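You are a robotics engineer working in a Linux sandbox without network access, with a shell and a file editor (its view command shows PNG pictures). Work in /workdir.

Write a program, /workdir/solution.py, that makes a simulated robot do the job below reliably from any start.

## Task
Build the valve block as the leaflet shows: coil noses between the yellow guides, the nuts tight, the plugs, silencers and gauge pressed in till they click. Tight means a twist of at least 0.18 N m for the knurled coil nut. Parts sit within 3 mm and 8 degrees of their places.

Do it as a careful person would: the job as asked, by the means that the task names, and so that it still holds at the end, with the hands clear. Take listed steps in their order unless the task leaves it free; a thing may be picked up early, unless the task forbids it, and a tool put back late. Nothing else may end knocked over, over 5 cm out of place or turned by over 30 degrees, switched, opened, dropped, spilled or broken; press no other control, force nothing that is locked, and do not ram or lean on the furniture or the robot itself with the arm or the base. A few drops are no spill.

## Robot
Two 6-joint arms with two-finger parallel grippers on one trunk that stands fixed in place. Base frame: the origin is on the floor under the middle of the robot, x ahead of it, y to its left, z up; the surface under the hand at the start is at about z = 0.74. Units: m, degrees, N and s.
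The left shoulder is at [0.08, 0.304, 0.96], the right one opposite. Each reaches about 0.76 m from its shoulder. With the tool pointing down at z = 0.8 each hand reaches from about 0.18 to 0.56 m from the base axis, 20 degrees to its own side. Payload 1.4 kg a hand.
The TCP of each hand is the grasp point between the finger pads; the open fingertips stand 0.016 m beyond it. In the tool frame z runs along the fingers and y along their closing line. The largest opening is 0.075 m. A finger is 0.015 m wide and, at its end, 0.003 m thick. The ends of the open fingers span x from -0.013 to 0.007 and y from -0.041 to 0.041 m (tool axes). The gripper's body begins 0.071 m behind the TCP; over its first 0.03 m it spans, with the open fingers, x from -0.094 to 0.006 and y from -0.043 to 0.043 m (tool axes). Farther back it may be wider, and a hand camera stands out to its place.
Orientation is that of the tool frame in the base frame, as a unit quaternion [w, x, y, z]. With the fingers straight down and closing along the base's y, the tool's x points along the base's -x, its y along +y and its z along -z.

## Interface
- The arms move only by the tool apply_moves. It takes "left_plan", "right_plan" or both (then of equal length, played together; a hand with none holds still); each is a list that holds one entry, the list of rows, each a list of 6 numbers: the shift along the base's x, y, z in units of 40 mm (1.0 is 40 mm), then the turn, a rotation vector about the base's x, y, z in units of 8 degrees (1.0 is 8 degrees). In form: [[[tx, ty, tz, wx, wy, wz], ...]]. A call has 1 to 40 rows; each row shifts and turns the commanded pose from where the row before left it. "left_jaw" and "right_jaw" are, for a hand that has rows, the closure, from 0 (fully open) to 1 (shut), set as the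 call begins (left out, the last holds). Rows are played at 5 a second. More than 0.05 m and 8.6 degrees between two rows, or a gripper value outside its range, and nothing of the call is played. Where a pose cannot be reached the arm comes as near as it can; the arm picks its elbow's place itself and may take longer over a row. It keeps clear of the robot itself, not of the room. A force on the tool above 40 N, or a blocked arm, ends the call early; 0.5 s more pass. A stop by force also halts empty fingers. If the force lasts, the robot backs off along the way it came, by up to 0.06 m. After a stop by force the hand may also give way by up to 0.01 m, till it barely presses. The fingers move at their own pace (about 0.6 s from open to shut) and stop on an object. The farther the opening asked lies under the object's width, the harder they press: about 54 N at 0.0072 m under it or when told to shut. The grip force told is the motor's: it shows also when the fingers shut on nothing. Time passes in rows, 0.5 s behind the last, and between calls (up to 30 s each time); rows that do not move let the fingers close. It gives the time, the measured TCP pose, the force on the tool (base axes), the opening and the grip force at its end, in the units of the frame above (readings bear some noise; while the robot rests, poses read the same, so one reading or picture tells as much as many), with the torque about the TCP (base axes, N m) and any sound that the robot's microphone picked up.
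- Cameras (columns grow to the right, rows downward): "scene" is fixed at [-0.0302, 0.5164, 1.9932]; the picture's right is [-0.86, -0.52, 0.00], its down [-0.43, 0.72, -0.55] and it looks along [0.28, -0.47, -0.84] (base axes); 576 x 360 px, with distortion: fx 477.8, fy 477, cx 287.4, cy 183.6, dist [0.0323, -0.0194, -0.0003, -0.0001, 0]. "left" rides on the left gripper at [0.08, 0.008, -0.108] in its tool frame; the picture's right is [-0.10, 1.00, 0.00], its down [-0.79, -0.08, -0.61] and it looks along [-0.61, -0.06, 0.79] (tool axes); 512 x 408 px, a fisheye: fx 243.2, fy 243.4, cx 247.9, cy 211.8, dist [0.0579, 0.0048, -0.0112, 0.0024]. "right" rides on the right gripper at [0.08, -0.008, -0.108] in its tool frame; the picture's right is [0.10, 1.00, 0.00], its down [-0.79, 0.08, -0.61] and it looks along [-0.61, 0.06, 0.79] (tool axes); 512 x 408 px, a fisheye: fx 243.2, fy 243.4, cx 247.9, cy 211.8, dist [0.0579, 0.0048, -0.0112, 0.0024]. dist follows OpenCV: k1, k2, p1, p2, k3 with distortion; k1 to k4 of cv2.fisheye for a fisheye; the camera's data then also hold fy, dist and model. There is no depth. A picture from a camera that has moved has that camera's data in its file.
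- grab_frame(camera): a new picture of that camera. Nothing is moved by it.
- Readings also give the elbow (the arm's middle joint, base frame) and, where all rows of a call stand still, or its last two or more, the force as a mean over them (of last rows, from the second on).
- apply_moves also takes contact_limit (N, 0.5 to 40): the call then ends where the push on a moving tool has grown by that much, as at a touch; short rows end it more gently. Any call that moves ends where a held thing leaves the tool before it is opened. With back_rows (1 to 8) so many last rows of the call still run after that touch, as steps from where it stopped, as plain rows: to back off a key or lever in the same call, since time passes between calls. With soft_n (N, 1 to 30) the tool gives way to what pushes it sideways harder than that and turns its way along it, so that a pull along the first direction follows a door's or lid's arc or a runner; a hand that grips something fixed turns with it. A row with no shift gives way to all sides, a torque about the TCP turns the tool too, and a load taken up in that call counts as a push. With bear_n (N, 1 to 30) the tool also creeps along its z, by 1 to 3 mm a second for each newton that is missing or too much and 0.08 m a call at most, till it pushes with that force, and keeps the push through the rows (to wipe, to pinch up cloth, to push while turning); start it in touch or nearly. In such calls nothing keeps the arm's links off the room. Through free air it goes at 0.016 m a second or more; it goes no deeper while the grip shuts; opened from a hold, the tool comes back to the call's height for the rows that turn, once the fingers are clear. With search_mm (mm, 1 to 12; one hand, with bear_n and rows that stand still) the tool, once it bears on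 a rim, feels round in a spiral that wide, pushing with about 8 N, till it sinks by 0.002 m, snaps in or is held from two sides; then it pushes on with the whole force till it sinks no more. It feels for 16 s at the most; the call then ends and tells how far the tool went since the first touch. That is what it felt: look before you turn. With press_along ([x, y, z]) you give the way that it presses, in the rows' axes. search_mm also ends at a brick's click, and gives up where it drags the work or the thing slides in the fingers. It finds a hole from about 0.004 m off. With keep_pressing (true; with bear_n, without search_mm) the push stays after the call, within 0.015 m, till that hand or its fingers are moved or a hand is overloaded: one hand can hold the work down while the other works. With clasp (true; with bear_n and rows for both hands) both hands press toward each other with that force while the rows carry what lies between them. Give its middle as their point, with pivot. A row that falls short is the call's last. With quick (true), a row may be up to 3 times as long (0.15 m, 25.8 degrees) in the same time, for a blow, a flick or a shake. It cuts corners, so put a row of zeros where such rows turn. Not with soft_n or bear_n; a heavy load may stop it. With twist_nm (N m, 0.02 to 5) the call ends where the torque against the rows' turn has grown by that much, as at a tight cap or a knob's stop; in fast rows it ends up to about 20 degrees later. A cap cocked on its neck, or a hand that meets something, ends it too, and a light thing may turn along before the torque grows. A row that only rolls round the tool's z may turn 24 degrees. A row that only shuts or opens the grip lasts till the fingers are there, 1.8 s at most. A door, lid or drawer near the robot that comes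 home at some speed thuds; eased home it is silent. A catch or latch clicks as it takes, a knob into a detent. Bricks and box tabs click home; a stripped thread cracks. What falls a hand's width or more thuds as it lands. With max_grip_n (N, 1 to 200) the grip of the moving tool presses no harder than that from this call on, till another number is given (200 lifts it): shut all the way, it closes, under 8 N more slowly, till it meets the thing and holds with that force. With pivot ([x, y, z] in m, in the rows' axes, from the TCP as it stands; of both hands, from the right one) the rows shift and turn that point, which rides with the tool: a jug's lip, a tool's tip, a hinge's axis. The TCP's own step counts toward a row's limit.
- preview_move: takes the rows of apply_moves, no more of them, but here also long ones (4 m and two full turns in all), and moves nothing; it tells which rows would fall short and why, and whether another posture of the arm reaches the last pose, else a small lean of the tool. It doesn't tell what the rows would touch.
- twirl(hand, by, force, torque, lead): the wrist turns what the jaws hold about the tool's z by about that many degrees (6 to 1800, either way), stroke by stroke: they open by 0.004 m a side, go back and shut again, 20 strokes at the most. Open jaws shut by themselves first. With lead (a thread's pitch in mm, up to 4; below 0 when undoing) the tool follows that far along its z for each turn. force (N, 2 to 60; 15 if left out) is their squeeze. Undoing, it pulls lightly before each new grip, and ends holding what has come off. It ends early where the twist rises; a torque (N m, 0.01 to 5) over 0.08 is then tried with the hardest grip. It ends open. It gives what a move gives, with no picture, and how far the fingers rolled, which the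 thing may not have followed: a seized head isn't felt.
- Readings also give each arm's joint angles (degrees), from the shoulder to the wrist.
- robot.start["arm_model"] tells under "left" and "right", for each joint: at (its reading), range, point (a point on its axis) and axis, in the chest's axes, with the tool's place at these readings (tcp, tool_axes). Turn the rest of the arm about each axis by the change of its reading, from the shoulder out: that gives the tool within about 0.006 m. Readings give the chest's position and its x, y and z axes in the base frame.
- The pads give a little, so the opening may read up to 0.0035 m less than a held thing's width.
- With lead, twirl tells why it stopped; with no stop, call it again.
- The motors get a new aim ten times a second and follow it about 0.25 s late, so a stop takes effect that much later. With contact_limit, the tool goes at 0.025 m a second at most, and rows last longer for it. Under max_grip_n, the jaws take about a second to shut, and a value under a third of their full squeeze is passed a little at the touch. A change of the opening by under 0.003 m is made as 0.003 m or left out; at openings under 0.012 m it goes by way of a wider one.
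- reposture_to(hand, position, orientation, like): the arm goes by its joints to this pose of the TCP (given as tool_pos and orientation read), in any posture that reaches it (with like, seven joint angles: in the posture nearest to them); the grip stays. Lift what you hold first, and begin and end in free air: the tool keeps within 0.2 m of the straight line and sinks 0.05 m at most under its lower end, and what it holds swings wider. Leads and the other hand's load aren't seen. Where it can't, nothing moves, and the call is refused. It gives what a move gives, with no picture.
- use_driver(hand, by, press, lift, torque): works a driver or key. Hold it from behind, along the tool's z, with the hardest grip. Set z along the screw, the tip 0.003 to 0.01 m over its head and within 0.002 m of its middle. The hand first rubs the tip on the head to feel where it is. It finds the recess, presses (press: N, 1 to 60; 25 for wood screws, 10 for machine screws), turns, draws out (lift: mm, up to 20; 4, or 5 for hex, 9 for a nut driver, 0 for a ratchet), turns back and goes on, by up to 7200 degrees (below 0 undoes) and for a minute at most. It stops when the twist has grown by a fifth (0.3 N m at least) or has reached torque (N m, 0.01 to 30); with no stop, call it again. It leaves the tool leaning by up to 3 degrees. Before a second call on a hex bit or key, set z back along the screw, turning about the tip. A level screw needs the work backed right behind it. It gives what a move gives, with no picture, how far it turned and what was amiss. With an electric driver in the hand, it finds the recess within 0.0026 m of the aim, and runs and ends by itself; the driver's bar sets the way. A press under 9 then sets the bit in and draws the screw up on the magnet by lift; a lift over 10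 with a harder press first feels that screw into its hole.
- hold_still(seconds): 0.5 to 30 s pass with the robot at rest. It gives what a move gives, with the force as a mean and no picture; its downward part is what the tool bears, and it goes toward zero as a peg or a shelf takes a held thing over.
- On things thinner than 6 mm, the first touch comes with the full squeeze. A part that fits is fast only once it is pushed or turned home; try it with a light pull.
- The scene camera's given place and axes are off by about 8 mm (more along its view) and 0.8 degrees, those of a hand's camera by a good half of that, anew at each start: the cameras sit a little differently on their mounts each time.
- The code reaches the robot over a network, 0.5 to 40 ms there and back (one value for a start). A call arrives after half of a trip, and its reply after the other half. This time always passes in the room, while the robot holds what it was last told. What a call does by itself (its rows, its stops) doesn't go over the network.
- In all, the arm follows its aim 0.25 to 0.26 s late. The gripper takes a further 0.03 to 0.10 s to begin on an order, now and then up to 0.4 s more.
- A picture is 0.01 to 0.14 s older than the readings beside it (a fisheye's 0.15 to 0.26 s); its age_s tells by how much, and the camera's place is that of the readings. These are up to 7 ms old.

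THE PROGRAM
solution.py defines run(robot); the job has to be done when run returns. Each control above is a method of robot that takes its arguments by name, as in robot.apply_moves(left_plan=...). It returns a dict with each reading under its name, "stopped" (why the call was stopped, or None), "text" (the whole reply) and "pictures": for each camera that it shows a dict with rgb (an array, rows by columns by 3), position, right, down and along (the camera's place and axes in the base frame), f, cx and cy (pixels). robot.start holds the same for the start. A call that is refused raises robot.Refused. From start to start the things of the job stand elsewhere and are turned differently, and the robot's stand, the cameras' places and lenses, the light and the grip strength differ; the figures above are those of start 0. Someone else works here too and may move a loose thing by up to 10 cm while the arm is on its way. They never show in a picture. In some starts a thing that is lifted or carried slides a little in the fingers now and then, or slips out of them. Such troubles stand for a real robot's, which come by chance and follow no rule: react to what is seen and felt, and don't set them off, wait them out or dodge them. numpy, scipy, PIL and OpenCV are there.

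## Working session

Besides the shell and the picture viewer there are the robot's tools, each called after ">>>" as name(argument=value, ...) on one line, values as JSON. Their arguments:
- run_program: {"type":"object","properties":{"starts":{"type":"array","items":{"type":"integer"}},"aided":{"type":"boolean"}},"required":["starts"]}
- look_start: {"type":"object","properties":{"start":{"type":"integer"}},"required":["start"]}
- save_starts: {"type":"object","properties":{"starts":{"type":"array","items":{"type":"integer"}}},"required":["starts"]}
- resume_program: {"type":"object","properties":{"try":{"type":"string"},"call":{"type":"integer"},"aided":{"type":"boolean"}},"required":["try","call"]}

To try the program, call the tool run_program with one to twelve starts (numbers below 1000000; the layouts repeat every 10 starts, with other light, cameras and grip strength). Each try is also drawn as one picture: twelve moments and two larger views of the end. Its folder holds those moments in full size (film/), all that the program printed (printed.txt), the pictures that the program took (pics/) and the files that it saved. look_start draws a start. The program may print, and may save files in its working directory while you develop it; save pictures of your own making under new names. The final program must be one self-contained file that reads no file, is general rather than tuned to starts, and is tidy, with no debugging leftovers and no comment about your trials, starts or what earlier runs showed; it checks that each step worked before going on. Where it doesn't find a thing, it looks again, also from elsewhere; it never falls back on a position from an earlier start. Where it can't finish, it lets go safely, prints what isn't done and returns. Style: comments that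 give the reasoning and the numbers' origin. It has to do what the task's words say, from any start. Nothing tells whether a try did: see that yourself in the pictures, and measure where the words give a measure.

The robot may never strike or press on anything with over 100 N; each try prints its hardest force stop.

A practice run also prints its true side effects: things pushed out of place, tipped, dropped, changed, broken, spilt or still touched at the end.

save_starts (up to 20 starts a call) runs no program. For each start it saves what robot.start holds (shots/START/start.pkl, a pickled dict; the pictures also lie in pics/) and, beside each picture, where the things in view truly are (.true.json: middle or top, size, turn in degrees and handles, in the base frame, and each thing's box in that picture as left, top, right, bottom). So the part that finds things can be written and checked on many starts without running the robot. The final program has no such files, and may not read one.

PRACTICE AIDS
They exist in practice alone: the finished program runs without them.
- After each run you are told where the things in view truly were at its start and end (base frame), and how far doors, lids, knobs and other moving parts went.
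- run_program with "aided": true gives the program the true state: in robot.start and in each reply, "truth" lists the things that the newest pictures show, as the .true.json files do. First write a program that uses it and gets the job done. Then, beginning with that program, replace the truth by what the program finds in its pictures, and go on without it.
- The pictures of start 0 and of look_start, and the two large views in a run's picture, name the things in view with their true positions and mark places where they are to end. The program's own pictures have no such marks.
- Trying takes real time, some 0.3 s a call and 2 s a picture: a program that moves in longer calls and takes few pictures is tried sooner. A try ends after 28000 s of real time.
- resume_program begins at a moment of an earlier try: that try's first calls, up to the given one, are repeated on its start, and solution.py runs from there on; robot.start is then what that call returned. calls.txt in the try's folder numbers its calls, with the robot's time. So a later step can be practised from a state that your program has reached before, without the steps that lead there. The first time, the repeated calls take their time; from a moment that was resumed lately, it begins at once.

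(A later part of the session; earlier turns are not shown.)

```bash
cd /workdir; cat src/25_search.py src/30_things.py
```

```text
# ---------------------------------------------------------------------------
# Finding things by their colours.  Edges give a place to a fraction of a
# millimetre, but only from nearby; colours find it from anywhere.
# ---------------------------------------------------------------------------

def tones(rgb):
    """Brightness and two colour ratios as logarithms, so that shade changes only the first."""
    log = np.log(rgb + 15)
    return np.stack([log.mean(-1), log[..., 0] - log[..., 2], log[..., 1] - (log[..., 0] + log[..., 2]) / 2], -1)


# A surface is a material seen either as a wall (even number) or from above (odd).
# The hand's shadow takes up to 0.3 off the brightness, and walls take on some of the bench's blue.
SURFACE_TONES = tones(np.stack([WALL_PALETTE, PALETTE], 1).reshape(-1, 3)) - (0.15, 0, 0)
SURFACE_SPREAD = np.stack([np.maximum(TONE_SPREAD, (0.3, 0.08, 0.025)), np.maximum(TONE_SPREAD, (0.3, 0, 0))], 1).reshape(-1, 3)


def surface_of(material, normal):
    return 2 * material + (normal[..., 2] > 0.5)


def likeness(tone, surface):
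    """The density of these tones on that surface; long tails allow for glints and shadows."""
    spread = SURFACE_SPREAD[surface]
    return (1 + (((tone - SURFACE_TONES[surface]) / spread) ** 2).sum(-1) / 8) ** -5.5 / spread.prod(-1)


def commonness(tone):
    """The density of these tones on any surface at all."""
    return np.mean([likeness(tone, s) for s in range(len(SURFACE_TONES))], axis=0) + 2


def search(view, scene, shape, places, reach, cell, count=4):
    """The best matches, as (score, pose), of the shape shifted level from each of these poses in turn.

    The picture is flattened onto the level of the shape's middle, where a shift of the
    thing is a shift of its image.  `scene` is what else is known to be there.  The score
    is the mean gain in log likelihood over the thing's pixels, times their area in mm^2.
    """
    eye = view.pose[:3, 3]
    middle = np.mean([carry(p, UP * shape.height / 2) for p in places], axis=0)
    corners = np.vstack([carry(p, shape.corners) for p in places])
    if eye[2] < corners[:, 2].max() + 15:
        return []
    cover = eye + (corners - eye) * ((middle[2] - eye[2]) / (corners[:, 2:] - eye[2])) - middle
    half, slide = np.ceil(np.abs(cover[:, :2]).max(0) / cell).astype(int) + 3, int(np.ceil(reach / cell))
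    x, y = (np.arange(-n - slide, n + slide + 1) * cell for n in half)
    ground = middle + np.stack([*np.meshgrid(x, y, indexing="ij"), np.zeros((len(x), len(y)))], -1)
    pixels, rays = view.project(ground), unit(ground - eye)
    tone, seen = tones(view.sample(pixels, view.rgb)), view.sees(pixels)
    depth, material, normal, _ = cast(view, scene, rays.reshape(-1, 3))
    background = surface_of(material, normal).reshape(seen.shape)
    seen &= depth.reshape(seen.shape) > norm(ground - eye) - 1.5 * shape.bound
    if not seen.any():
        return []
    if shape.bound < 50:
        # A small thing may lie wholly in the hand's shadow, which darkens its surroundings as much.
        tone[..., 0] -= np.clip(np.median((tone - SURFACE_TONES[background])[seen, 0]) + 0.1, -0.6, 0)
    known, common = likeness(tone, background), commonness(tone)

    @functools.lru_cache(None)
    def evidence(surface):
        """Without the thing, a pixel shows the known scene or something unknown, at even odds."""
        like = known if surface is None else likeness(tone, surface)
        return (np.log((0.9 * like + 0.1 * common) / (0.5 * known + 0.5 * common)) * seen).astype(np.float32)

    window = rays[slide:len(x) - slide, slide:len(y) - slide]
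    matches = []
    for place in places:
        turn = place[:3, :3]
        distance, material, normal = shape.cast((eye - place[:3, 3]) @ turn, window.reshape(-1, 3) @ turn)
        inside = np.isfinite(distance).reshape(window.shape[:2]).astype(np.uint8)
        surfaces = surface_of(material, normal @ turn.T).reshape(inside.shape)
        masks = {s: inside * (surfaces == s) for s in np.unique(surfaces[inside > 0])}
        masks[None] = cv2.dilate(inside, np.ones((7, 7))) - cv2.dilate(inside, np.ones((3, 3)))
        score = sum(cv2.matchTemplate(evidence(s), mask.astype(np.float32), cv2.TM_CCORR) for s, mask in masks.items())
        peaks = np.argwhere(score == cv2.dilate(score, np.ones((7, 7))))
        for i, j in peaks[np.argsort(-score[tuple(peaks.T)])[:count]]:
            matches.append((score[i, j] * cell ** 2, shifted(place, ((i - slide) * cell, (j - slide) * cell, 0))))
    return matches


def distinct(matches, distance, angle, count):
    """The best matches that differ from each other in place or in turn."""
    kept = []
    for score, place in sorted(matches, key=lambda match: -match[0]):
        gaps = [difference(place, other) for _, other in kept]
        if all(norm(gap[:3]) > distance or norm(gap[3:]) > angle for gap in gaps):
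            kept.append((score, place))
            if len(kept) == count:
                break
    return kept
# ---------------------------------------------------------------------------
# The things of the job, measured from close-up pictures.  Each has its origin
# in the middle of its foot; a coil has it on the axis of its bore.  The feet
# are chamfered, so that their edges show a little above the origin.
# ---------------------------------------------------------------------------

VALVES = (-58.0, 0.0, 58.0)      # x of the three valves along the manifold
STEM_Y, SOCKET_Y = 26.2, -38.0
EXHAUSTS = ((118.3, 3.1), (118.3, 43.1))
GAUGE_PORT = (-118.1, 22.1)
NESTS = (-60.0, 0.0, 60.0)       # x of the places along a holder
HOLDER_PLATE = slab(0, 0, 88, 64, (1.5, 10), "grey")
LEAFLET_ON_STAND = pose((0, 0, 6), rotation((0, 30 * DEG, 0)))
BENCH_TOP = 740.0


def well(x, y, outer, inner, z, material):
    """The four walls of a rectangular socket."""
    mid, half = np.add(outer, inner) / 2, np.subtract(outer, inner) / 2
    return ([slab(x + s * mid[0], y, half[0], outer[1], z, material) for s in (-1, 1)]
            + [slab(x, y + s * mid[1], outer[0], half[1], z, material) for s in (-1, 1)])


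def manifold_solids():
    solids = [slab(0, 0, 150, 66, (0, 10), "plate"),
              box((-86.9, 86.9), (-57.1, -10.6), (10, 41), "grey"),
              box((-94.4, 94.4), (-10.6, 56.5), (10, 40.7), "alu"),
              box((-137.5, 137.5), (-10.6, 56.5), (10, 32.5), "alu"),
              rod(*GAUGE_PORT, 9.5, (32.5, 44.3), "brass"), rod(*GAUGE_PORT, 9.5, (44.3, 47), "black"),
              rod(*GAUGE_PORT, 6, mark(47), "hole")]
    solids += [rod(x, -43.1, 4, mark(13.1), "alu") for x in (-125.1, 125.1)]
    for port in EXHAUSTS:
        solids += [rod(*port, 8.5, (32.5, 45.7), "brass"), rod(*port, 8.6, (45.7, 46.2), "blue"),
                   rod(*port, 3.85, mark(46.2), "hole")]
    for x in VALVES:
        solids += [box((x - 15.7, x + 15.7), (-8.3, 53.5), (40.7, 62.7), "alu"),
                   rod(x, STEM_Y, 4.7, (62.7, 87.4), "steel"), rod(x, STEM_Y, 4.2, (87.4, 101.4), "steel")]
        solids += [slab(x + s * 10.2, 4.6, 2.25, 4.8, (62.7, 71.3), "yellow") for s in (-1, 1)]
        solids += [rod(x + s * 10, 49, 1.3, mark(63), "hole") for s in (-1, 1)]
        solids += well(x, SOCKET_Y, (10.3, 7.3), (7.3, 4.3), (41, 49.3), "black")
    return solids


def fittings_holder_solids():
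    solids = [HOLDER_PLATE]
    for x in NESTS:
        solids += well(x, -35.8, (11, 8), (8.2, 5.1), (10, 17.8), "grey")
        solids.append(rod(x, 30.5, 9.2 if x > 0 else 8.3, (10, 24.5), "grey"))
    return solids


SHAPES = {
    "manifold": Shape(manifold_solids()),
    "fittings holder": Shape(fittings_holder_solids()),
    "solenoid holder": Shape([HOLDER_PLATE] + [rod(x, y, 3.6, (10, 18), "grey") for x in NESTS for y in (-35.5, 36)]),
    "holder": Shape([HOLDER_PLATE]),
    "leaflet": Shape([slab(1, 0, 1, 211, (0, 302), "white")]),
    "coil": Shape([box((-11.8, 11.8), (-14.9, 14.8), (0.7, 30), "black"), box((-7, 7), (-26.8, -14.9), (0.5, 21.8), "grey"),
                   rod(0, 0, 5.4, mark(30), "hole"), rod(0, 0, 5.4, mark(0.7), "hole")]
                  + [box(mark(s * 11.8), (-10.1, 10.1), (7.9, 24.3), "label") for s in (-1, 1)]),
    "nut": Shape([rod(0, 0, 12.2, (4.3, 16), "yellow"), rod(0, 0, 8.5, (0, 4.3), "yellow"),
                  rod(0, 0, 4.3, mark(16), "hole"), rod(0, 0, 4.3, mark(0), "hole")]),
    "plug": Shape([slab(0, 0, 10.3, 7.5, (8.8, 27.9), "orange"), slab(0, 0, 7, 3.8, (0.9, 8.8), "black"),
                   rod(0, 0, 3, mark(29.3), "lamp")]),
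    "silencer": Shape([rod(0, 0, 7.7, (19.2, 44.9), "white"), rod(0, 0, 7.8, (14.2, 19.2), "blue"),
                       rod(0, 0, 3.8, (0.6, 14.2), "blue")]),
    "gauge": Shape([rod(0, 0, 18.6, (22.7, 42.5), "black"), rod(0, 0, 18.5, mark(42.5), "white"),
                    rod(0, 0, 4.8, (0.9, 22.7), "brass")]),
}

# The leaflet's steps in their order: each part's pose when it is home, in the manifold's frame.
SEATS = {
    "coil": [upright(x, STEM_Y, 62.6) for x in VALVES],
    "nut": [upright(x, STEM_Y, 92.5) for x in VALVES],
    "plug": [upright(x, SOCKET_Y, 41) for x in VALVES],
    "silencer": [upright(*port, 33.4) for port in EXHAUSTS],
    "gauge": [upright(*GAUGE_PORT, 33.4)],
}
# For each kind: its height over its seat when it stands on the rim, the height under which
# it has surely entered, and the push that makes it enter.
ENTRY = {"coil": (39.5, 33, 4), "nut": (9.8, 8.3, 4), "plug": (8.3, 4.5, 20), "silencer": (13, 8, 6), "gauge": (14, 9, 6)}
```

```bash
cd /workdir; cat src/60_world.py
```

```text
# ---------------------------------------------------------------------------
# What is where.  The manifold is bolted down and ties the two arms' pictures
# together; all else is loose and is fitted anew in every picture.
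# ---------------------------------------------------------------------------

STOCK = {"solenoid holder": {"coil": 3, "nut": 3}, "fittings holder": {"plug": 3, "silencer": 2, "gauge": 1}}
# The y of each kind's row of places on its holder.
ROWS = {"coil": 36.0, "nut": -35.5, "plug": -35.8, "silencer": 30.5, "gauge": 30.5}
# After what turn about its own axis a part looks the same; 0 for a round one.
PERIOD = {"coil": 2 * np.pi, "nut": 0, "plug": np.pi, "silencer": 0, "gauge": 0}
# The ways a part can come to rest, from upright to upside down, as turns (degrees) about its own x and y.
RESTS = {kind: [pose(matrix=rotation(np.r_[turn, 0] * DEG)) for turn in [(0, 0), (0, 90), *turns, (0, 180)]]
         for kind, turns in {"coil": [(0, -90), (-90, 0), (90, 0)], "nut": [], "plug": [(90, 0)], "silencer": [], "gauge": []}.items()}
# The nut and the gauge can also lean on their rim and their shank.
LEANS = {"nut": [pose(matrix=rotation((0, 42 * DEG, 0)))], "gauge": [pose(matrix=rotation((0, 58 * DEG, 0)))]}
# Heights of the level faces that a part can rest on: valves, block, its ends, plates and bench.
FLOORS = BENCH_TOP + np.array([62.7, 41, 32.5, 10, 0])
# Rightly placed, a model finds over 0.6 of its edge points; wrongly, under 0.3, or half
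# where one corner of a holder fits.
MATCHED, HOLDER_MATCHED = 0.45, 0.55
MAP_CELL = 10.0
MAP = np.stack(np.meshgrid(np.arange(200, 800, MAP_CELL), np.arange(-900, 901, MAP_CELL), [BENCH_TOP], indexing="ij"), -1)[:, :, 0]


def alike(kind, place):
    """The poses that cannot be told from this one."""
    return np.array([place @ upright(0, 0, 0, a) for a in np.arange(0, 2 * np.pi - 1e-6, PERIOD[kind] or 10 * DEG)])


def stands(place):
    return lean_of(place) < 14 * DEG


def attitudes(kind, rests, step):
    """The part in each of these rests and at every turn that looks different, its middle at the origin."""
    shape, found = SHAPES[kind], []
    for rest in rests:
        period = PERIOD[kind] if abs(rest[2, 2]) > 0.99 else 2 * np.pi
        found += [upright(0, 0, 0, a) @ rest @ pose(-UP * shape.height / 2) for a in np.arange(0, period or 1e-3, step * DEG)]
    return found


def at_level(shape, place, level):
    """The pose, raised or lowered till the shape's lowest point is at this height."""
    return shifted(place, UP * (level + shape.depth(place[2, :3]) - place[2, 3]))


def within_work_area(point):
    return MAP[0, 0, 0] < point[0] < MAP[-1, 0, 0]


class World:
    def __init__(self):
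        self.manifold, self.leaflet = None, None
        self.holders, self.parts = [], []
        self.bare = np.zeros(MAP.shape[:2], bool)      # where bare bench has been seen

    def scene(self, *without):
        return [b for b in (self.manifold, self.leaflet, *self.holders, *self.parts)
                if b and b not in without and b.state != "lost"]

    def loose(self, kind=None):
        return [part for part in self.parts if part.state == "loose" and kind in (None, part.name)]

    def holder_under(self, point):
        """No part is so slim that it could stand on the bench within 4 mm of a holder."""
        for holder in self.holders:
            if (np.abs(carry(inverse(holder.pose), point)[:2]) < holder.shape.half[0, :2] + 4).all():
                return holder
        return None

    def riders(self, holder):
        return [part for part in self.loose() if self.holder_under(part.middle) is holder]

    def floor_at(self, point):
        shape, spot = self.manifold.shape, carry(inverse(self.manifold.pose), point)
        under = (np.abs(spot - shape.middle) < shape.half)[:, :2].all(1) & (shape.half[:, :2].min(1) > 12)
        return BENCH_TOP + max([10 * bool(self.holder_under(point)), *shape.high[under, 2]])

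    def find_manifold(self, view, around, yaws, reach):
        """Its pose as this view has it, with the camera's height and lean put right; or None."""
        shape, camera = SHAPES["manifold"], view.pose
        for _, place in distinct(search(view, [], shape, [around @ upright(0, 0, 0, a) for a in yaws], reach, 6), 30, 0.4, 6):
            finer = search(view, [], shape, [place @ upright(0, 0, 0, a * DEG) for a in (-8, -4, 0, 4, 8)], 24, 3)
            body = Body("manifold", shape, max(finer, key=lambda match: match[0])[1])
            share, count, information = fit(view, [body], {body: FIXED}, spread([120] * 3, [30] * 3), (6, 5, 4, 3, 2, 1.5))
            if share[body] > 0.55 and count[body] > 300:
                return body.pose, information
            view.pose = camera
        return None

    def anchor(self, arm, view, q):
        """Calibrate an arm from a view of the manifold, which is first searched for."""
        if self.manifold:
            found = self.find_manifold(view, self.manifold.pose, np.array([-10, 0, 10]) * DEG, 100)
        else:
            found = self.find_manifold(view, upright(500, 0, BENCH_TOP), np.arange(0, 360, 10) * DEG, 380)
        if found:
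            self.manifold = self.manifold or Body("manifold", SHAPES["manifold"], found[0])
            change = self.manifold.pose @ inverse(found[0])
            view.pose, turn = change @ view.pose, block_diag(change[:3, :3], change[:3, :3])
            arm.calibration.learn(q, view.pose, turn @ found[1] @ turn.T)
        return bool(found)

    def find_leaflet(self, views):
        """The leaflet is white just inside its border and darker just outside."""
        def border(grow):
            half, top = 211 + grow, 302 + grow
            return carry(LEAFLET_ON_STAND, np.vstack([between((0, -half, -grow), np.array((0, half, -grow)), 24)] + [
                between((0, s * half, 0), np.array((0, s * half, top)), 12) for s in (-1, 1)]))

        best = np.array([720.0, self.manifold.position[1], 0.0])
        for span, grow in (((160, 240, 16 * DEG), 14), ((25, 35, 4 * DEG), 4)):
            trials = best + span * np.stack(np.meshgrid(*(np.linspace(-1, 1, n) for n in (21, 21, 7))), -1).reshape(-1, 3)
            places, score = np.array([upright(x, y, BENCH_TOP, yaw) for x, y, yaw in trials]), 0
            for view in views:
                inner, outer = (view.project(border(g) @ np.swapaxes(places[:, :3, :3], 1, 2) + places[:, None, :3, 3])
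                                for g in (-grow, grow))
                step = np.log((view.sample(inner, view.rgb)[..., 0] + 15) / (view.sample(outer, view.rgb)[..., 0] + 15))
                white = view.sample(inner, view.rgb)[..., 0] > 135
                score = score + (np.clip(step, -0.3, 0.5) * (white & view.sees(inner) & view.sees(outer))).sum(1)
            best = trials[score.argmax()]
        if score.max() > 10:
            self.leaflet = Body("leaflet", SHAPES["leaflet"], upright(*best[:2], BENCH_TOP, best[2]) @ LEAFLET_ON_STAND)

    def map_bench(self, view):
        pixels = view.project(MAP)
        tone = tones(view.sample(pixels, view.rgb))
        self.bare |= view.sees(pixels) & (likeness(tone, 1) > 3 * commonness(tone))

    def bench_sides(self):
        """The y of the bench's right and left ends, as far as they were seen; a wall may stand there."""
        y = MAP[0, self.bare.sum(0) >= 12, 1]
        return (y.min(), y.max()) if len(y) else (-450.0, 450.0)

    def best_fit(self, view, body, matches, covariance, enough):
        """Put the body at the match whose edges fit best; False, and it stays, if none fits well enough."""
        scene, best = self.scene(body) + [body], (0, body.pose)
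        for weight, place in matches:
            body.pose = place
            share, count, _ = fit(view, scene, {body: covariance(body)}, reaches=(4, 3, 2, 1.5))
            if share[body] > enough and count[body] >= 20:
                best = max(best, (weight * share[body], body.pose), key=lambda entry: entry[0])
        body.pose = best[1]
        return best[0] > 0

    def find_holder(self, view, holder, around, yaws, reach):
        """Its grey changes much with the light, so its colour only proposes places and the edges decide."""
        matches = search(view, self.scene(holder, *self.parts), holder.shape,
                         [around @ upright(0, 0, 0, a) for a in yaws], reach, 4)
        # The grey rail along the bench's back looks much like a holder.
        matches = [(score, place) for score, place in matches if score > 1500 and within_work_area(place[:3, 3])
                   and all(norm(place[:3, 3] - other.position) > 120 for other in self.holders if other is not holder)]
        start = holder.pose
        if not self.best_fit(view, holder, [(score ** 0.2, place) for score, place in distinct(matches, 20, 0.3, 5)],
                             lambda body: spread((15, 15, 3), (1, 1, 5)), HOLDER_MATCHED):
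            return False
        found, holder.pose = holder.pose, start
        self.move_holder(holder, upright(*found[:2, 3], BENCH_TOP, yaw_of(found)))
        return True

    def find_holders(self, view):
        while len(self.holders) < len(STOCK):
            holder = Body("holder", SHAPES["holder"], np.eye(4))
            if not self.find_holder(view, holder, upright(500, view.pose[1, 3], BENCH_TOP), np.arange(0, 180, 7.5) * DEG, 380):
                break
            self.holders.append(holder)

    def put_to_rest(self, part):
        """Take out the lean and the height that one picture's errors gave a part."""
        ups = np.vstack([alike(part.name, rest)[:, 2, :3] for rest in RESTS[part.name] + LEANS.get(part.name, [])])
        up = part.pose[:3, :3] @ ups[(ups @ part.pose[2, :3]).argmax()]
        if up[2] > np.cos(14 * DEG):
            part.pose = turned(part.pose, unit(np.cross(up, UP)) * np.arccos(min(up[2], 1)), part.middle)
            part.pose = at_level(part.shape, part.pose, self.floor_at(part.middle))

    def freedom(self, body):
        """How a body may differ from where it is thought to be; a nut or a fallen part may lean on a peg."""
        if body.name not in PERIOD:
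            return FIXED if body is self.manifold else spread((4, 4, 0), (0, 0, 2))
        if stands(body.pose):
            return spread((4, 4, 0.4), (3, 3, 8) if body.name == "nut" else (0.7, 0.7, 8), body.pose[:3, :3].T)
        return spread((4, 4, 1.5), (4, 4, 8), body.pose[:3, :3].T)

    def guesses(self, view, part, around, reach, fallen):
        """Poses within `reach` of a place at which the colours suggest the part, with their scores."""
        scene, kind, matches = self.scene(part), part.name, []
        turns = attitudes(kind, RESTS[kind] + LEANS.get(kind, []), 20) if fallen else attitudes(kind, RESTS[kind][:1], 15)
        # The view of a tall thing changes with its place, so the area is searched in tiles.
        tiles = np.arange(-int(reach / 80 + 0.49), int(reach / 80 + 0.49) + 1) * 80
        for x, y in itertools.product(around[0] + tiles, around[1] + tiles):
            middle = np.array([x, y, self.floor_at((x, y, BENCH_TOP))])
            cell = max(1.2, norm(middle - view.pose[:3, 3]) / 240)
            places = [at_level(part.shape, shifted(turn, middle), middle[2]) for turn in turns]
            matches += search(view, scene, part.shape, places, min(reach, 44), cell, 2)
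        matches = [(score, self.grounded(view, part, place)) for score, place in sorted(matches, key=lambda m: -m[0])[:200]
                   if score > 0.5 * part.shape.radius * part.shape.height]
        return [(score, place) for score, place in matches if (fallen or place[2, 3] < BENCH_TOP + 12) and self.vacant(part, place)]

    def vacant(self, part, place):
        """Whether no other part is known to be there; no two middles come nearer than 15 mm."""
        middle = carry(place, UP * part.shape.height / 2)
        return all(norm(middle - other.middle) > 13 for other in self.scene(part) if other.name in PERIOD)

    def find_part(self, view, part, around, reach, fallen=False):
        """Search for a part within `reach` of a place; where the colours fail, it may still be in a nest."""
        matches = distinct(self.guesses(view, part, around, reach, fallen), 6, 0.6, 10 if fallen else 4)
        nests = [holder.pose @ upright(x, ROWS[part.name], 10) for holder in self.holders for x in NESTS
                 if part.name in STOCK.get(holder.name, ())]
        matches += [(1, nest) for nest in nests if norm(nest[:3, 3] - around) < reach and self.vacant(part, nest)]
        return self.best_fit(view, part, matches, self.freedom, MATCHED)

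    def crossed(self, views, part, places, reach):
        """Each pose, with its score, moved to where the lines of sight to its best matches cross."""
        tables = [(view.pose[:3, 3], search(view, self.scene(part), part.shape, places, reach, 1.3, 1)) for view in views]
        tables, half = [(eye, table) for eye, table in tables if table], UP * part.shape.height / 2
        matches = []
        for k, place in enumerate(places):
            middle = carry(place, half)
            sights = [(eye - middle, unit(carry(table[k][1], half) - eye)) for eye, table in tables]
            # A slight pull to the old place settles the distance where the lines are all alike.
            normal = sum(np.eye(3) - np.outer(sight, sight) for _, sight in sights) + 0.02 * np.eye(3)
            shift = np.linalg.solve(normal, sum((eye - sight * (sight @ eye) for eye, sight in sights), np.zeros(3)))
            matches.append((sum(table[k][0] for _, table in tables), shifted(place, shift)))
        return matches

    def make_out(self, views, part):
        """Settle how a part lies, leaning or not, from pictures of several sides; gives the share of edges found."""
        spins = np.arange(0, PERIOD[part.name] or 1e-3, 30 * DEG)
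        rests = [pose(matrix=rotation((0, tilt * DEG, 0)) @ rotation(UP * spin))
                 for tilt in range(0, 181, 30) for spin in (spins if tilt % 180 else [0])]
        matches = self.crossed(views, part, [shifted(turn, part.middle) for turn in attitudes(part.name, rests, 30)], 20)
        scene, cameras, best = self.scene(part) + [part], [view.pose for view in views], (0, part.pose)
        self.debug = []
        for _, part.pose in distinct(matches, 6, 40 * DEG, 8):
            for step in (12, 6):
                turns = np.array(list(itertools.product((-step, 0, step), repeat=3))) * DEG
                score, part.pose = max(self.crossed(views, part, [turned(part.pose, turn, part.middle) for turn in turns], 4),
                                       key=lambda match: match[0])
            fit(views[0], scene, {part: spread([2] * 3, [5] * 3)}, block_diag(*[spread([1] * 3, [0.1] * 3)] * len(views)),
                (4, 3, 2, 1.5), views[1:])
            found = np.array([[result[part] for result in fit(view, scene, {part: FIXED}, reaches=[1.5])[:2]] for view in views])
            share = found[:, 0] @ found[:, 1] / (found[:, 1].sum() + 10)
            self.debug.append((share, score, part.pose))
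            best = max(best, (share, part.pose), key=lambda entry: entry[0])
            for view, camera in zip(views, cameras):
                view.pose = camera
        part.pose = best[1]
        return best[0]

    def grounded(self, view, part, place):
        """The pose, slid along the line of sight onto the first face that can bear it."""
        middle = carry(place, UP * part.shape.height / 2)
        sight = (middle - view.pose[:3, 3]) / (middle[2] - view.pose[2, 3])
        for level in FLOORS:
            slide = sight * (at_level(part.shape, place, level) - place)[2, 3]
            if self.floor_at(middle + slide) > level - 1:
                break
        return shifted(place, slide)

    def unseen(self, holder):
        """The kinds of the parts that belong on a holder and have not been seen yet, one entry to a part."""
        stocks = [STOCK[holder.name]] if holder.name in STOCK else STOCK.values()
        return [kind for stock in stocks for kind, count in stock.items()
                for _ in range(count - sum(part.name == kind for part in self.parts))]

    def find_stock(self, view, holder):
        absent = set()
        for kind in self.unseen(holder):
            part = Body(kind, SHAPES[kind], holder.pose)
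            if kind not in absent and self.find_part(view, part, holder.position, 110):
                self.parts.append(part)
            else:
                absent.add(kind)

    def name_holder(self, holder):
        """Tell from the parts on a holder which one it is and which way round it stands."""
        on_it = self.riders(holder)
        if holder.name not in STOCK and len(on_it) >= 3:
            holder.name = max(STOCK, key=lambda name: sum(part.name in STOCK[name] for part in on_it))
            holder.shape = SHAPES[holder.name]
            if sum(carry(inverse(holder.pose), part.position)[1] * ROWS[part.name] for part in on_it) < 0:
                holder.pose = holder.pose @ upright(0, 0, 0, np.pi)

    def in_view(self, view, body):
        """Near enough, and seen steeply enough, for the picture to tell its place to a millimetre."""
        offset = body.middle - view.pose[:3, 3]
        return (norm(offset) < 340 and norm(offset[:2]) < -2 * offset[2]
                and view.sees(view.project(carry(body.pose, body.shape.corners))).any())

    def move_holder(self, holder, place):
        """Move a holder, and with it the parts on it."""
        for part in self.riders(holder):
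            part.pose = place @ inverse(holder.pose) @ part.pose
        holder.pose = place

    def match(self, view, bodies):
        """Fit the camera and these bodies to the picture, leaving all where they were.

        In a new posture the camera's height may be 8 mm off, more than edges can bridge, so
        other heights are tried.  Gives the poses found, and what `fit` gives.
        """
        start, best = {thing: thing.pose for thing in (view, *self.holders, *self.parts)}, (-1,)
        for rise in (0, 7, -7):
            view.pose = shifted(view.pose, UP * rise)
            for holder in set(bodies) & set(self.holders):
                self.move_holder(holder, shifted(holder.pose, best_shift(view, self.scene(), [holder, *self.riders(holder)], 16)))
            share, count, information = fit(view, self.scene(), {body: self.freedom(body) for body in bodies},
                                            view.covariance, (7, 5, 3, 2, 1.5))
            quality = np.average(list(share.values()), weights=np.clip(list(count.values()), 1e-3, 150)) - 0.05 * bool(rise)
            best = max(best, (quality, {thing: thing.pose for thing in start}, share, count, information), key=lambda entry: entry[0])
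            for thing, place in start.items():
                thing.pose = place
            if best[0] > 0.68:
                break
        return best[1:]

    def track(self, arm, view):
        """Bring the camera and the loose things in view up to date; gives the parts that were found."""
        for part in self.loose():
            self.put_to_rest(part)
        dropped = []
        for attempt in range(3):
            bodies = [body for body in (*self.holders, *self.loose()) if self.in_view(view, body)] + [self.manifold]
            bodies = [body for body in bodies if body not in dropped]
            if not bodies:
                break
            poses, share, count, information = self.match(view, bodies)
            lost = [body for body in bodies if body.name not in PERIOD and share[body] < MATCHED and count[body] > 0]
            if not lost:
                view.pose = poses[view]
                arm.calibration.learn(arm.q, view.pose, information)
                for holder in set(bodies) & set(self.holders):
                    self.move_holder(holder, poses[holder])
                    holder.state = "loose" if count[holder] > 60 else holder.state
                seen = [part for part in self.loose() if part in bodies and share[part] > MATCHED + 0.05 and count[part] >= 20]
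                for part in seen:
                    part.pose = poses[part]
                return seen
            for body in lost:
                if body is self.manifold:
                    found = not attempt and count[body] > 300 and self.anchor(arm, view, arm.q)
                else:
                    found = not attempt and count[body] > 60 and self.find_holder(view, body, body.pose, np.arange(-88, 89, 8) * DEG, 130)
                    body.state = "doubtful" if count[body] > 60 else body.state
                dropped += [] if found else [body]
        return []

    def check_grip(self, arm, view):
        """See how the held part lies between the pads; False if it does not show there.

        One picture tells little along the line of sight.  So the part is taken to lie as it
        was gripped, but for a slide, which its weight makes a downward one.
        """
        part, tool = arm.held, arm.tool
        start, ahead = tool @ arm.first_grip, unit(np.cross(tool[:3, 1], UP))
        axes = start[:3, :3].T @ np.c_[ahead, tool[:3, 1], np.cross(ahead, tool[:3, 1])]
        best = (MATCHED - 0.05, None)
        for forth, down in ((0, 0), (0, 4), (0, 8), (0, -4), (0, 12), (4, 2), (-4, 2), (5, 8), (-5, 8)):
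            part.pose = shifted(start, forth * ahead - down * UP)
            share, _, _ = fit(view, self.scene(), {part: spread((0.6, 0.3, 4), (0.3, 2, 0.5), axes)}, reaches=(4, 3, 2, 1.5))
            best = max(best, (share[part] - 0.02 * abs(forth), part.pose), key=lambda entry: entry[0])
            if best[0] > 0.65:
                break
        if best[1] is not None:
            arm.grip = inverse(tool) @ best[1]
        part.pose = tool @ arm.grip
        return best[1] is not None

    def look(self, arm):
        """Take a picture and bring the world up to date; gives the view and the parts seen in it."""
        view = arm.view(arm.picture(), arm.q, arm.opening)
        seen = self.track(arm, view)
        return view, seen + [arm.held] * bool(arm.held and self.check_grip(arm, view))

    def look_closer(self, arm, views, parts):
        """Add a picture to those of a descent toward these parts, and fit them all together.

        The lines of sight cross, which gives the distance.  Gives each part's share of edges found.
        """
        views.insert(0, arm.view(arm.picture(), arm.q, arm.opening))
        poses, covariance = arm.calibration.cameras([view.q for view in views])
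        for view, place in zip(views, poses):
            view.pose = place
        bodies = [*parts, self.manifold, *(holder for holder in self.holders if self.in_view(views[-1], holder))]
        share, _, information = fit(views[0], self.scene(), {body: self.freedom(body) for body in bodies},
                                    covariance, (5, 3, 2, 1.5), views[1:])
        arm.calibration.learn(arm.q, views[0].pose, information)
        return share
```

```bash
cd /workdir; cat src/40_kinematics.py src/45_hand.py src/50_arm.py
```

```text
# ---------------------------------------------------------------------------
# The arm's geometry.  Joint angles (rad) are: azimuth, three pitches, the
# wrist's lean out of the arm's plane, and the roll.  Everything takes stacks.
# ---------------------------------------------------------------------------

# From robot.start["arm_model"]: link lengths, the forearm's kink, and the TCP
# as seen from the point where the last two axes cross.
SHOULDER_OUT, UPPER_ARM, FOREARM, WRIST_DROP, KINK = 20.0, 264.0, 252.2, 74.0, 13.76 * DEG
TCP_FROM_WRIST = np.array([44.0, 0.0, 166.0])
JOINT_LOW = np.array([-140, -88, 24, -88, -88, -118]) * DEG     # the elbow is kept 10 degrees short of straight
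JOINT_HIGH = np.array([140, 118, 175, 88, 88, 118]) * DEG


def _plane(azimuth):
    c, s = np.cos(azimuth), np.sin(azimuth)
    return np.stack([c, s, 0 * c], -1), np.stack([-s, c, 0 * c], -1)


def _pitched(out, pitch):
    return out * np.sin(pitch)[..., None] + UP * np.cos(pitch)[..., None]


def forward(shoulder, q):
    """The tool's pose, and a point on each joint's axis with its direction."""
    q = np.moveaxis(np.asarray(q, float), -1, 0)
    out, side = _plane(q[0])
    pitch = q[1] + q[2] + q[3]
    root = shoulder + SHOULDER_OUT * out
    elbow = root + UPPER_ARM * _pitched(out, q[1])
    knuckle = elbow + FOREARM * _pitched(out, q[1] + q[2] - KINK)
    ahead, back = _pitched(out, pitch), _pitched(out, pitch + np.pi / 2)
    wrist = knuckle + WRIST_DROP * ahead
    z = ahead * np.cos(q[4])[..., None] + side * np.sin(q[4])[..., None]
    x = back * np.cos(q[5])[..., None] + np.cross(z, back) * np.sin(q[5])[..., None]
    tool = np.zeros(q.shape[1:] + (4, 4))
    tool[..., :3, :] = np.stack([x, np.cross(z, x), z, wrist + TCP_FROM_WRIST[0] * x + TCP_FROM_WRIST[2] * z], -1)
    tool[..., 3, 3] = 1
    points = np.stack([shoulder + 0 * out, root, elbow, knuckle, wrist, wrist], -2)
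    return tool, points, np.stack([UP + 0 * out, side, side, side, -back, z], -2)


def joints_for(shoulder, tool):
    """Elbow-up joint angles for tool poses; out of reach, the elbow's is beyond its range."""
    x, z = tool[..., :3, 0], tool[..., :3, 2]
    wrist = tool[..., :3, 3] - tool[..., :3, :3] @ TCP_FROM_WRIST - shoulder
    azimuth = np.arctan2(wrist[..., 1], wrist[..., 0])
    out, side = _plane(azimuth)
    lean = np.arcsin(np.clip((z * side).sum(-1), -1, 1))
    pitch = np.arctan2((z * out).sum(-1), z[..., 2]) % (2 * np.pi)
    back = _pitched(out, pitch + np.pi / 2)
    roll = np.arctan2((x * np.cross(z, back)).sum(-1), (x * back).sum(-1))
    span = wrist - SHOULDER_OUT * out - WRIST_DROP * _pitched(out, pitch)
    cosine = ((span ** 2).sum(-1) - UPPER_ARM ** 2 - FOREARM ** 2) / (2 * UPPER_ARM * FOREARM)
    bend = np.arccos(np.clip(cosine, -1, 1)) - np.maximum(cosine - 1, 0)
    upper = (np.arctan2((span * out).sum(-1), span[..., 2])
             - np.arctan2(FOREARM * np.sin(bend), UPPER_ARM + FOREARM * np.cos(bend)))
    return np.stack([azimuth, upper, bend + KINK, pitch - upper - bend - KINK, lean, roll], -1)


def within_limits(q):
    """The nearest allowed angles; an elbow that is bent more keeps the wrist's direction and the hand's pitch."""
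    short = np.maximum(JOINT_LOW[2] - q[..., 2:3], 0)
    return np.clip(q + short * (0, -0.49, 1, -0.51, 0, 0), JOINT_LOW, JOINT_HIGH)


def jacobian(points, axes, at):
    """Shift of the point `at` (first three rows) and turn (last three) per radian of each joint."""
    return np.swapaxes(np.concatenate([np.cross(axes, at[..., None, :] - points), axes], -1), -1, -2)


class Calibration:
    """Where the tool truly is for given joint readings, learnt from what the camera sees.

    The readings' error is nearly all a constant offset of each joint, together with a shift
    and lean of the whole arm.  About 0.7 mm and 0.15 degrees remain, which `local` takes
    up around the place of the last picture.
    """

    PRIOR = np.r_[np.array([8, 2, 2, 3, 3, 3]) * DEG, 40, 40, 8, 0.7 * DEG, 0.7 * DEG]
    REMAINDER = np.diag(np.r_[[0.8] * 3, [0.17 * DEG] * 3] ** 2)

    def __init__(self, shoulder, mount):
        self.shoulder, self.mount = shoulder, mount
        self.error, self.covariance = np.zeros(11), np.diag(self.PRIOR ** 2)
        self.base, self.local = np.eye(4), np.eye(4)
        self.sightings = []

    def tool(self, q):
        return self.local @ self.base @ forward(self.shoulder, q + self.error[:6])[0]

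    def joints(self, tool):
        return joints_for(self.shoulder, inverse(self.local @ self.base) @ tool) - self.error[:6]

    def _camera(self, q):
        """The camera's pose without `local`, and how it moves with each error."""
        tool, points, axes = forward(self.shoulder, q + self.error[:6])
        camera = tool @ self.mount
        lean = jacobian(np.tile(self.shoulder, (2, 1)), np.eye(3)[:2], camera[:3, 3])
        return self.base @ camera, np.c_[jacobian(points, axes, camera[:3, 3]), np.eye(6)[:, :3], lean]

    def camera(self, q):
        """The camera's likeliest pose and its covariance."""
        camera, rows = self._camera(q)
        return self.local @ camera, rows @ self.covariance @ rows.T + self.REMAINDER

    def cameras(self, postures):
        """The camera's poses in nearby postures, and their joint covariance.

        They share nearly all of their error; each has little of its own but the first joint's backlash.
        """
        poses, rows = zip(*map(self._camera, postures))
        pivot = np.tile(poses[0][:3, 3], (3, 1))
        shared = np.vstack([np.c_[np.eye(6)[:, :3], jacobian(pivot, np.eye(3), place[:3, 3])] for place in poses])
        own = [spread([0.15] * 3, [0.04] * 3) + np.outer(row[:, 0], row[:, 0]) * (0.1 * DEG) ** 2 for row in rows]
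        return [self.local @ place for place in poses], shared @ spread([3] * 3, [0.3] * 3) @ shared.T + block_diag(*own)

    def learn(self, q, camera, information):
        """Take in a camera pose that a picture gave, and fit the errors to all such sightings."""
        weight = information @ np.linalg.inv(np.eye(6) + self.REMAINDER @ information)
        # Near repeats tell nothing new; the newest stands for them.
        self.sightings = [s for s in self.sightings if np.abs(s[0] - q).max() > 4 * DEG] + [(q, camera, weight)]
        for _ in range(3):
            normal = np.diag(self.PRIOR ** -2)
            gradient = -normal @ self.error
            for joints, seen, weight in self.sightings:
                expected, rows = self._camera(joints)
                miss = difference(seen, expected)
                trust = weight / (1 + miss @ weight @ miss / 200) if len(self.sightings) > 4 else weight
                normal, gradient = normal + rows.T @ trust @ rows, gradient + rows.T @ trust @ miss
            self.covariance = np.linalg.inv(normal)
            self.error = self.error + self.covariance @ gradient
            self.base = shifted(turned(np.eye(4), np.r_[self.error[9:], 0], self.shoulder), self.error[6:9])
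        self.local = camera @ inverse(self._camera(q)[0])
# ---------------------------------------------------------------------------
# The hand as its own camera sees it.  Figures are the right hand's, in the tool
# frame, measured from pictures at several openings; the left is its mirror image.
# ---------------------------------------------------------------------------

FULL_OPENING = 75.0
# Corners of a finger, with y counted outward from its pad.
TIP, KNEE = np.array([7.38, 2.73, 15.5]), np.array([7.4, 7.51, -11.66])
HIP, ROOT = np.array([7.87, 24.48, -53.9]), np.array([9.97, 22.57, -62.22])
BACK_TIP, BACK_ROOT = np.array([-4.98, -0.46, 13.19]), np.array([-52.25, 2.36, -38.28])
# Edges of the open gripper's rack and housing that show between the fingers.
HOUSING_EDGES = np.array([[[9.38, -6.39, -64.82], [9.21, -24.59, -64.69]],
                          [[7.45, -2.67, -73.77], [5.51, -2.5, -70.16]],
                          [[1.01, 9.33, -70.64], [1.96, -1.84, -71.12]]])


def on_finger(points, opening, finger):
    return (np.asarray(points, float) + (0, opening / 2, 0)) * (1, finger, 1)


def between(a, b, count):
    return a + np.linspace(0, 1, count)[:, None] * (np.asarray(b) - a)


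def hand_outline(mirror):
    """Points on the open hand's outline, with directions such that the dark side is the same."""
    lines = [(*edge, count, 1) for edge, count in zip(HOUSING_EDGES, (8, 4, 6))]
    for finger in (1, -1):
        tip, knee, hip, root, back, heel = on_finger([TIP, KNEE, HIP, ROOT, BACK_TIP, BACK_ROOT], FULL_OPENING, finger)
        lines += [(tip, knee, 8, -finger), (knee, hip, 10, -finger), (hip, root, 3, -finger),
                  (0.85 * heel + 0.15 * back, back, 12, -finger)]
    flip = np.array([1, mirror, 1])
    return (np.vstack([between(a, b, count + 2)[1:-1] for a, b, count, _ in lines]) * flip,
            np.vstack([np.tile(unit(b - a) * sense * mirror, (count, 1)) for a, b, count, sense in lines]) * flip)


def find_mount(pictures, nominal, mirror):
    """The camera's true pose in the tool frame, from where the open fingers show in its pictures."""
    views = [View(picture) for picture in pictures]
    points, along = hand_outline(mirror)
    steps = np.arange(-12, 12.1, 1.5)
    shifts = np.stack(np.meshgrid(steps, steps, steps), -1).reshape(-1, 3)
    contrast = 0
    for view in views:
        view.pose = nominal
        across = unit(view.project(points + 0.5 * along) - view.project(points)) @ QUARTER_TURN
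        pixels, light = view.project(points - shifts[:, None]), np.log(view.image[..., 0] + 10)
        contrast += np.clip(view.sample(pixels + 2.5 * across, light) - view.sample(pixels - 2.5 * across, light),
                            -0.2, 0.5).mean(1)
    offset = np.r_[shifts[contrast.argmax()], 0, 0, 0]
    # The mounts scatter by about 4 mm and half a degree.
    prior = np.diag(1 / np.array([4, 4, 4, 0.008, 0.008, 0.008]) ** 2)
    for reach in (5, 3, 2, 1.5, 1.5):
        terms = []
        for view in views:
            view.pose = moved(nominal, offset)
            terms.append(edge_terms(view, points, along, np.tile([80.0, 0, 0], (len(points), 1)), reach))
        miss, clear, gain = (np.concatenate(term) for term in zip(*terms))
        rows = -np.c_[gain, np.cross(np.tile(points, (len(views), 1)) - views[0].pose[:3, 3], gain)]
        offset = offset + robust_step(rows, miss, 4 * clear / len(views), reach, prior, offset)[0]
    return moved(nominal, offset)


def hide_hand(view, mount, opening):
    """Take the hand's own pixels, and a rim of 2 px, out of what the view may use."""
    waist = np.array([-28, 1, KNEE[2]])
    pieces = [[(10, y, z) for y in (-62, 62) for z in (-62, -140)] + [(-94, y, -62) for y in (-62, 62)]]
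    for finger in (1, -1):
        pieces += [on_finger([TIP, KNEE, TIP * (1, 0, 1), KNEE * (1, 0, 1), BACK_TIP + (0, 0, 2.5), waist], opening, finger),
                   on_finger([KNEE, HIP, ROOT, KNEE * (1, 0, 1), ROOT * (1, 0, 1), waist, (-74, 3, ROOT[2])], opening, finger)]
    hand = np.zeros(view.free.shape, np.uint8)
    for corners in map(np.array, pieces):
        points = np.vstack([between(a, b, 5) for a in corners for b in corners])
        cv2.fillConvexPoly(hand, cv2.convexHull(np.rint(view.project_local(carry(inverse(mount), points))).astype(np.int32)), 1)
    view.free &= cv2.dilate(hand, cv2.getStructuringElement(cv2.MORPH_ELLIPSE, (5, 5))) == 0
# ---------------------------------------------------------------------------
# Moving an arm.  In plain rows the joints act as known springs, so a force can
# be set by where the command is put.
# ---------------------------------------------------------------------------

class Trouble(Exception):
    """A step did not come off; the job looks again and plans anew."""


class Unreachable(Trouble):
    """No pose or way was found, and nothing has moved."""


# N mm per rad, from the force read while a hand was led against the bench.
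JOINT_STIFFNESS = np.array([80, 80, 80, 10, 10, 10]) * 1000.0
FULL_SQUEEZE = 200      # this number lifts the limit on the grip


def hand_down(azimuth, tilt):
    """The tool's axes with a level closing line, the fingers tilted from straight down toward an azimuth."""
    return rotation(UP * azimuth) @ rotation((0, -tilt, 0)) @ np.diag([-1.0, 1.0, -1.0])


class Arm:
    def __init__(self, robot, side):
        self.robot, self.side = robot, side
        self.mirror = 1 if side == "right" else -1
        model = robot.start["arm_model"][side]
        self.shoulder = 1000 * (np.array(robot.start["chest position"]) + (*model["point"][0][:2], model["point"][1][2]))
        # The part in the fingers, and its pose in the tool frame: now, and as it was taken.
        self.held, self.grip, self.first_grip = None, None, None
        self.gain, self.heard = None, ""
        self._read(robot.start)
        self.first_picture = robot.start["pictures"][side]
        self.calibration = Calibration(self.shoulder, inverse(self.reading) @ View(self.first_picture).pose)
        self.rebase()

    def _call(self, control, **arguments):
        try:
            reply = control(**arguments)
        except self.robot.Refused as refusal:
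            raise Trouble(f"refused: {refusal}") from None
        self._read(reply)
        return reply

    def _read(self, reply):
        w, x, y, z = reply[self.side + "_orientation"]
        self.reading = pose(1000 * np.array(reply[self.side + "_tool_pos"]), Rotation.from_quat([x, y, z, w]).as_matrix())
        self.q = joints_for(self.shoulder, self.reading)
        self.opening = 1000 * reply[self.side + "_width"]
        self.force = np.array(reply[self.side + "_wrist_force"])
        self.joint_angles = reply[self.side + "_joint angles"]
        self.heard += " ".join(line for line in reply["text"].splitlines() if line.startswith("heard"))
        if self.held:
            self.held.pose = self.tool @ self.grip

    def rebase(self):
        """Rows are steps from the command, which is not told; sending the arm to where it is makes it known."""
        self.command = self.reading
        x, y, z, w = Rotation.from_matrix(self.command[:3, :3]).as_quat()
        self._call(self.robot.reposture_to, hand=self.side, position=list(self.command[:3, 3] / 1000),
                   orientation=[w, x, y, z], like=self.joint_angles)

    @property
    def tool(self):
        return self.calibration.tool(self.q)

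    @property
    def aim(self):
        """The commanded joint angles."""
        return joints_for(self.shoulder, self.command)

    def play(self, path, opening=None, **options):
        """Command these joint angles, one set to a row; too long a step is split.

        Gives False where a limit on the twist ended the move; any other stop is trouble.
        """
        poses = [self.command]
        for goal in forward(self.shoulder, within_limits(np.array(path)))[0]:
            start, step = poses[-1], difference(goal, poses[-1])
            count = int(max(norm(step[:3]) / 45, norm(step[3:]) / (8.4 * DEG))) + 1
            poses += [blend(start, goal, (k + 1) / count) for k in range(count)]
        if opening is not None:
            options[self.side + "_jaw"] = float(np.clip(1 - opening / FULL_OPENING, 0, 1))
        for first in range(0, len(poses) - 1, 40):
            batch = poses[first:first + 41]
            rows = [(difference(b, a) / np.repeat([40, 8 * DEG], 3)).round(7).tolist() for a, b in zip(batch, batch[1:])]
            stopped = self._call(self.robot.apply_moves, **{self.side + "_plan": [rows]}, **options)["stopped"]
            self.command = batch[-1]
            if stopped:
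                self.rebase()
            # No part is as thin as 10 mm where it is held.
            if self.held and self.opening < 10:
                self.held.state, self.held = "lost", None
                raise Trouble("the part slipped out of the fingers")
            if stopped and "torque grew" in stopped:
                return False
            if stopped:
                raise Trouble(stopped)
        return True

    def set_opening(self, opening, squeeze=FULL_SQUEEZE):
        self.play([self.q], opening, max_grip_n=squeeze)

    def line(self, *goals, step=10.0):
        """Joint angles along straight lines from the tool's pose through these, `step` mm apart."""
        start, tools = self.tool, []
        for goal in goals:
            way = difference(goal, start)
            count = int(max(norm(way[:3]), 200 * norm(way[3:])) / step) + 1
            tools += [blend(start, goal, (k + 1) / count) for k in range(count)]
            start = goal
        return self.calibration.joints(np.array(tools))

    def glide(self, *goals, step=10.0, opening=None):
        """Two still rows at the end let the arm come to rest before a picture is taken."""
        path = self.line(*goals, step=step)
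        self.play([*path, path[-1], path[-1]], opening)

    def settle(self, goal, point, across, along, tries=5):
        """Bring a point of the tool frame within these distances (level, upright) of its goal.

        The joints stick and slip by about a millimetre, so this takes a few goes; to
        correct the whole miss at each would make the hand swing up and down.
        """
        for _ in range(tries):
            miss = carry(goal, point) - carry(self.tool, point)
            if norm(miss[:2]) < across and abs(miss[2]) < along:
                return
            strain = np.clip(self.aim - self.q, -0.8 * DEG, 0.8 * DEG)
            self.play([self.q + strain + 0.7 * (self.calibration.joints(goal) - self.q)] * 4)

    def bearing(self, q, force):
        """The command at which the held part's foot, at joint angles q, pushes down with this force."""
        tool, points, axes = forward(self.shoulder, q + self.calibration.error[:6])
        return q - force * jacobian(points, axes, carry(tool, self.grip[:3, 3]))[2] / JOINT_STIFFNESS

    def press(self, goal, force, step=2.0):
        """Lower the held part to this pose of the tool, push with a force, and ease off to 2 N.

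        The joints that move it sideways keep their strain, so that they stay put.
        """
        path = self.line(goal, step=step) + np.clip(self.aim - self.q, -0.3 * DEG, 0.3 * DEG) * (1, 0, 0, 0, 1, 1)
        forces = [*np.linspace(0, force, int(force / 4) + 3)[1:], force, force, force, force / 2 + 1, 2, 2]
        self.play([*path, *(self.bearing(path[-1], f) for f in forces)])

    def holds_fast(self):
        """Whether the held part stays down under a light pull: 14 mm of command, about 6 N."""
        q, start = self.q, self.tool[2, 3]
        pull = 14 / (self.calibration.tool(self.bearing(q, -1))[2, 3] - start)
        self.play([self.bearing(q, -share * pull) for share in (0.2, 0.4, 0.6, 0.8, 1, 1, 1)])
        fast = self.tool[2, 3] - start < 3.5
        self.play([self.q] * 2)
        return fast

    def feel_in(self, force, reach):
        """Let the robot feel for the hole under the held part and push it in with this force."""
        down = -UP @ (self.calibration.local @ self.calibration.base)[:3, :3]
        self._call(self.robot.apply_moves, **{self.side + "_plan": [[[0] * 6] * 3]}, bear_n=force, search_mm=reach,
                   press_along=down.tolist())
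        self.rebase()

    def picture(self):
        return self.robot.grab_frame(camera=self.side)["pictures"][self.side]

    def meet_camera(self, pictures):
        """Learn the camera's colours from a picture of the bench, and its place from the open fingers."""
        self.gain = View(pictures[0]).gain
        self.calibration.mount = find_mount([self.first_picture, *pictures], self.calibration.mount, self.mirror)

    def view(self, picture, q, opening):
        """The picture, with its camera where the calibration puts it."""
        view = View(picture, self.gain)
        hide_hand(view, self.calibration.mount, opening)
        view.q = q
        view.pose, view.covariance = self.calibration.camera(q)
        return view
```

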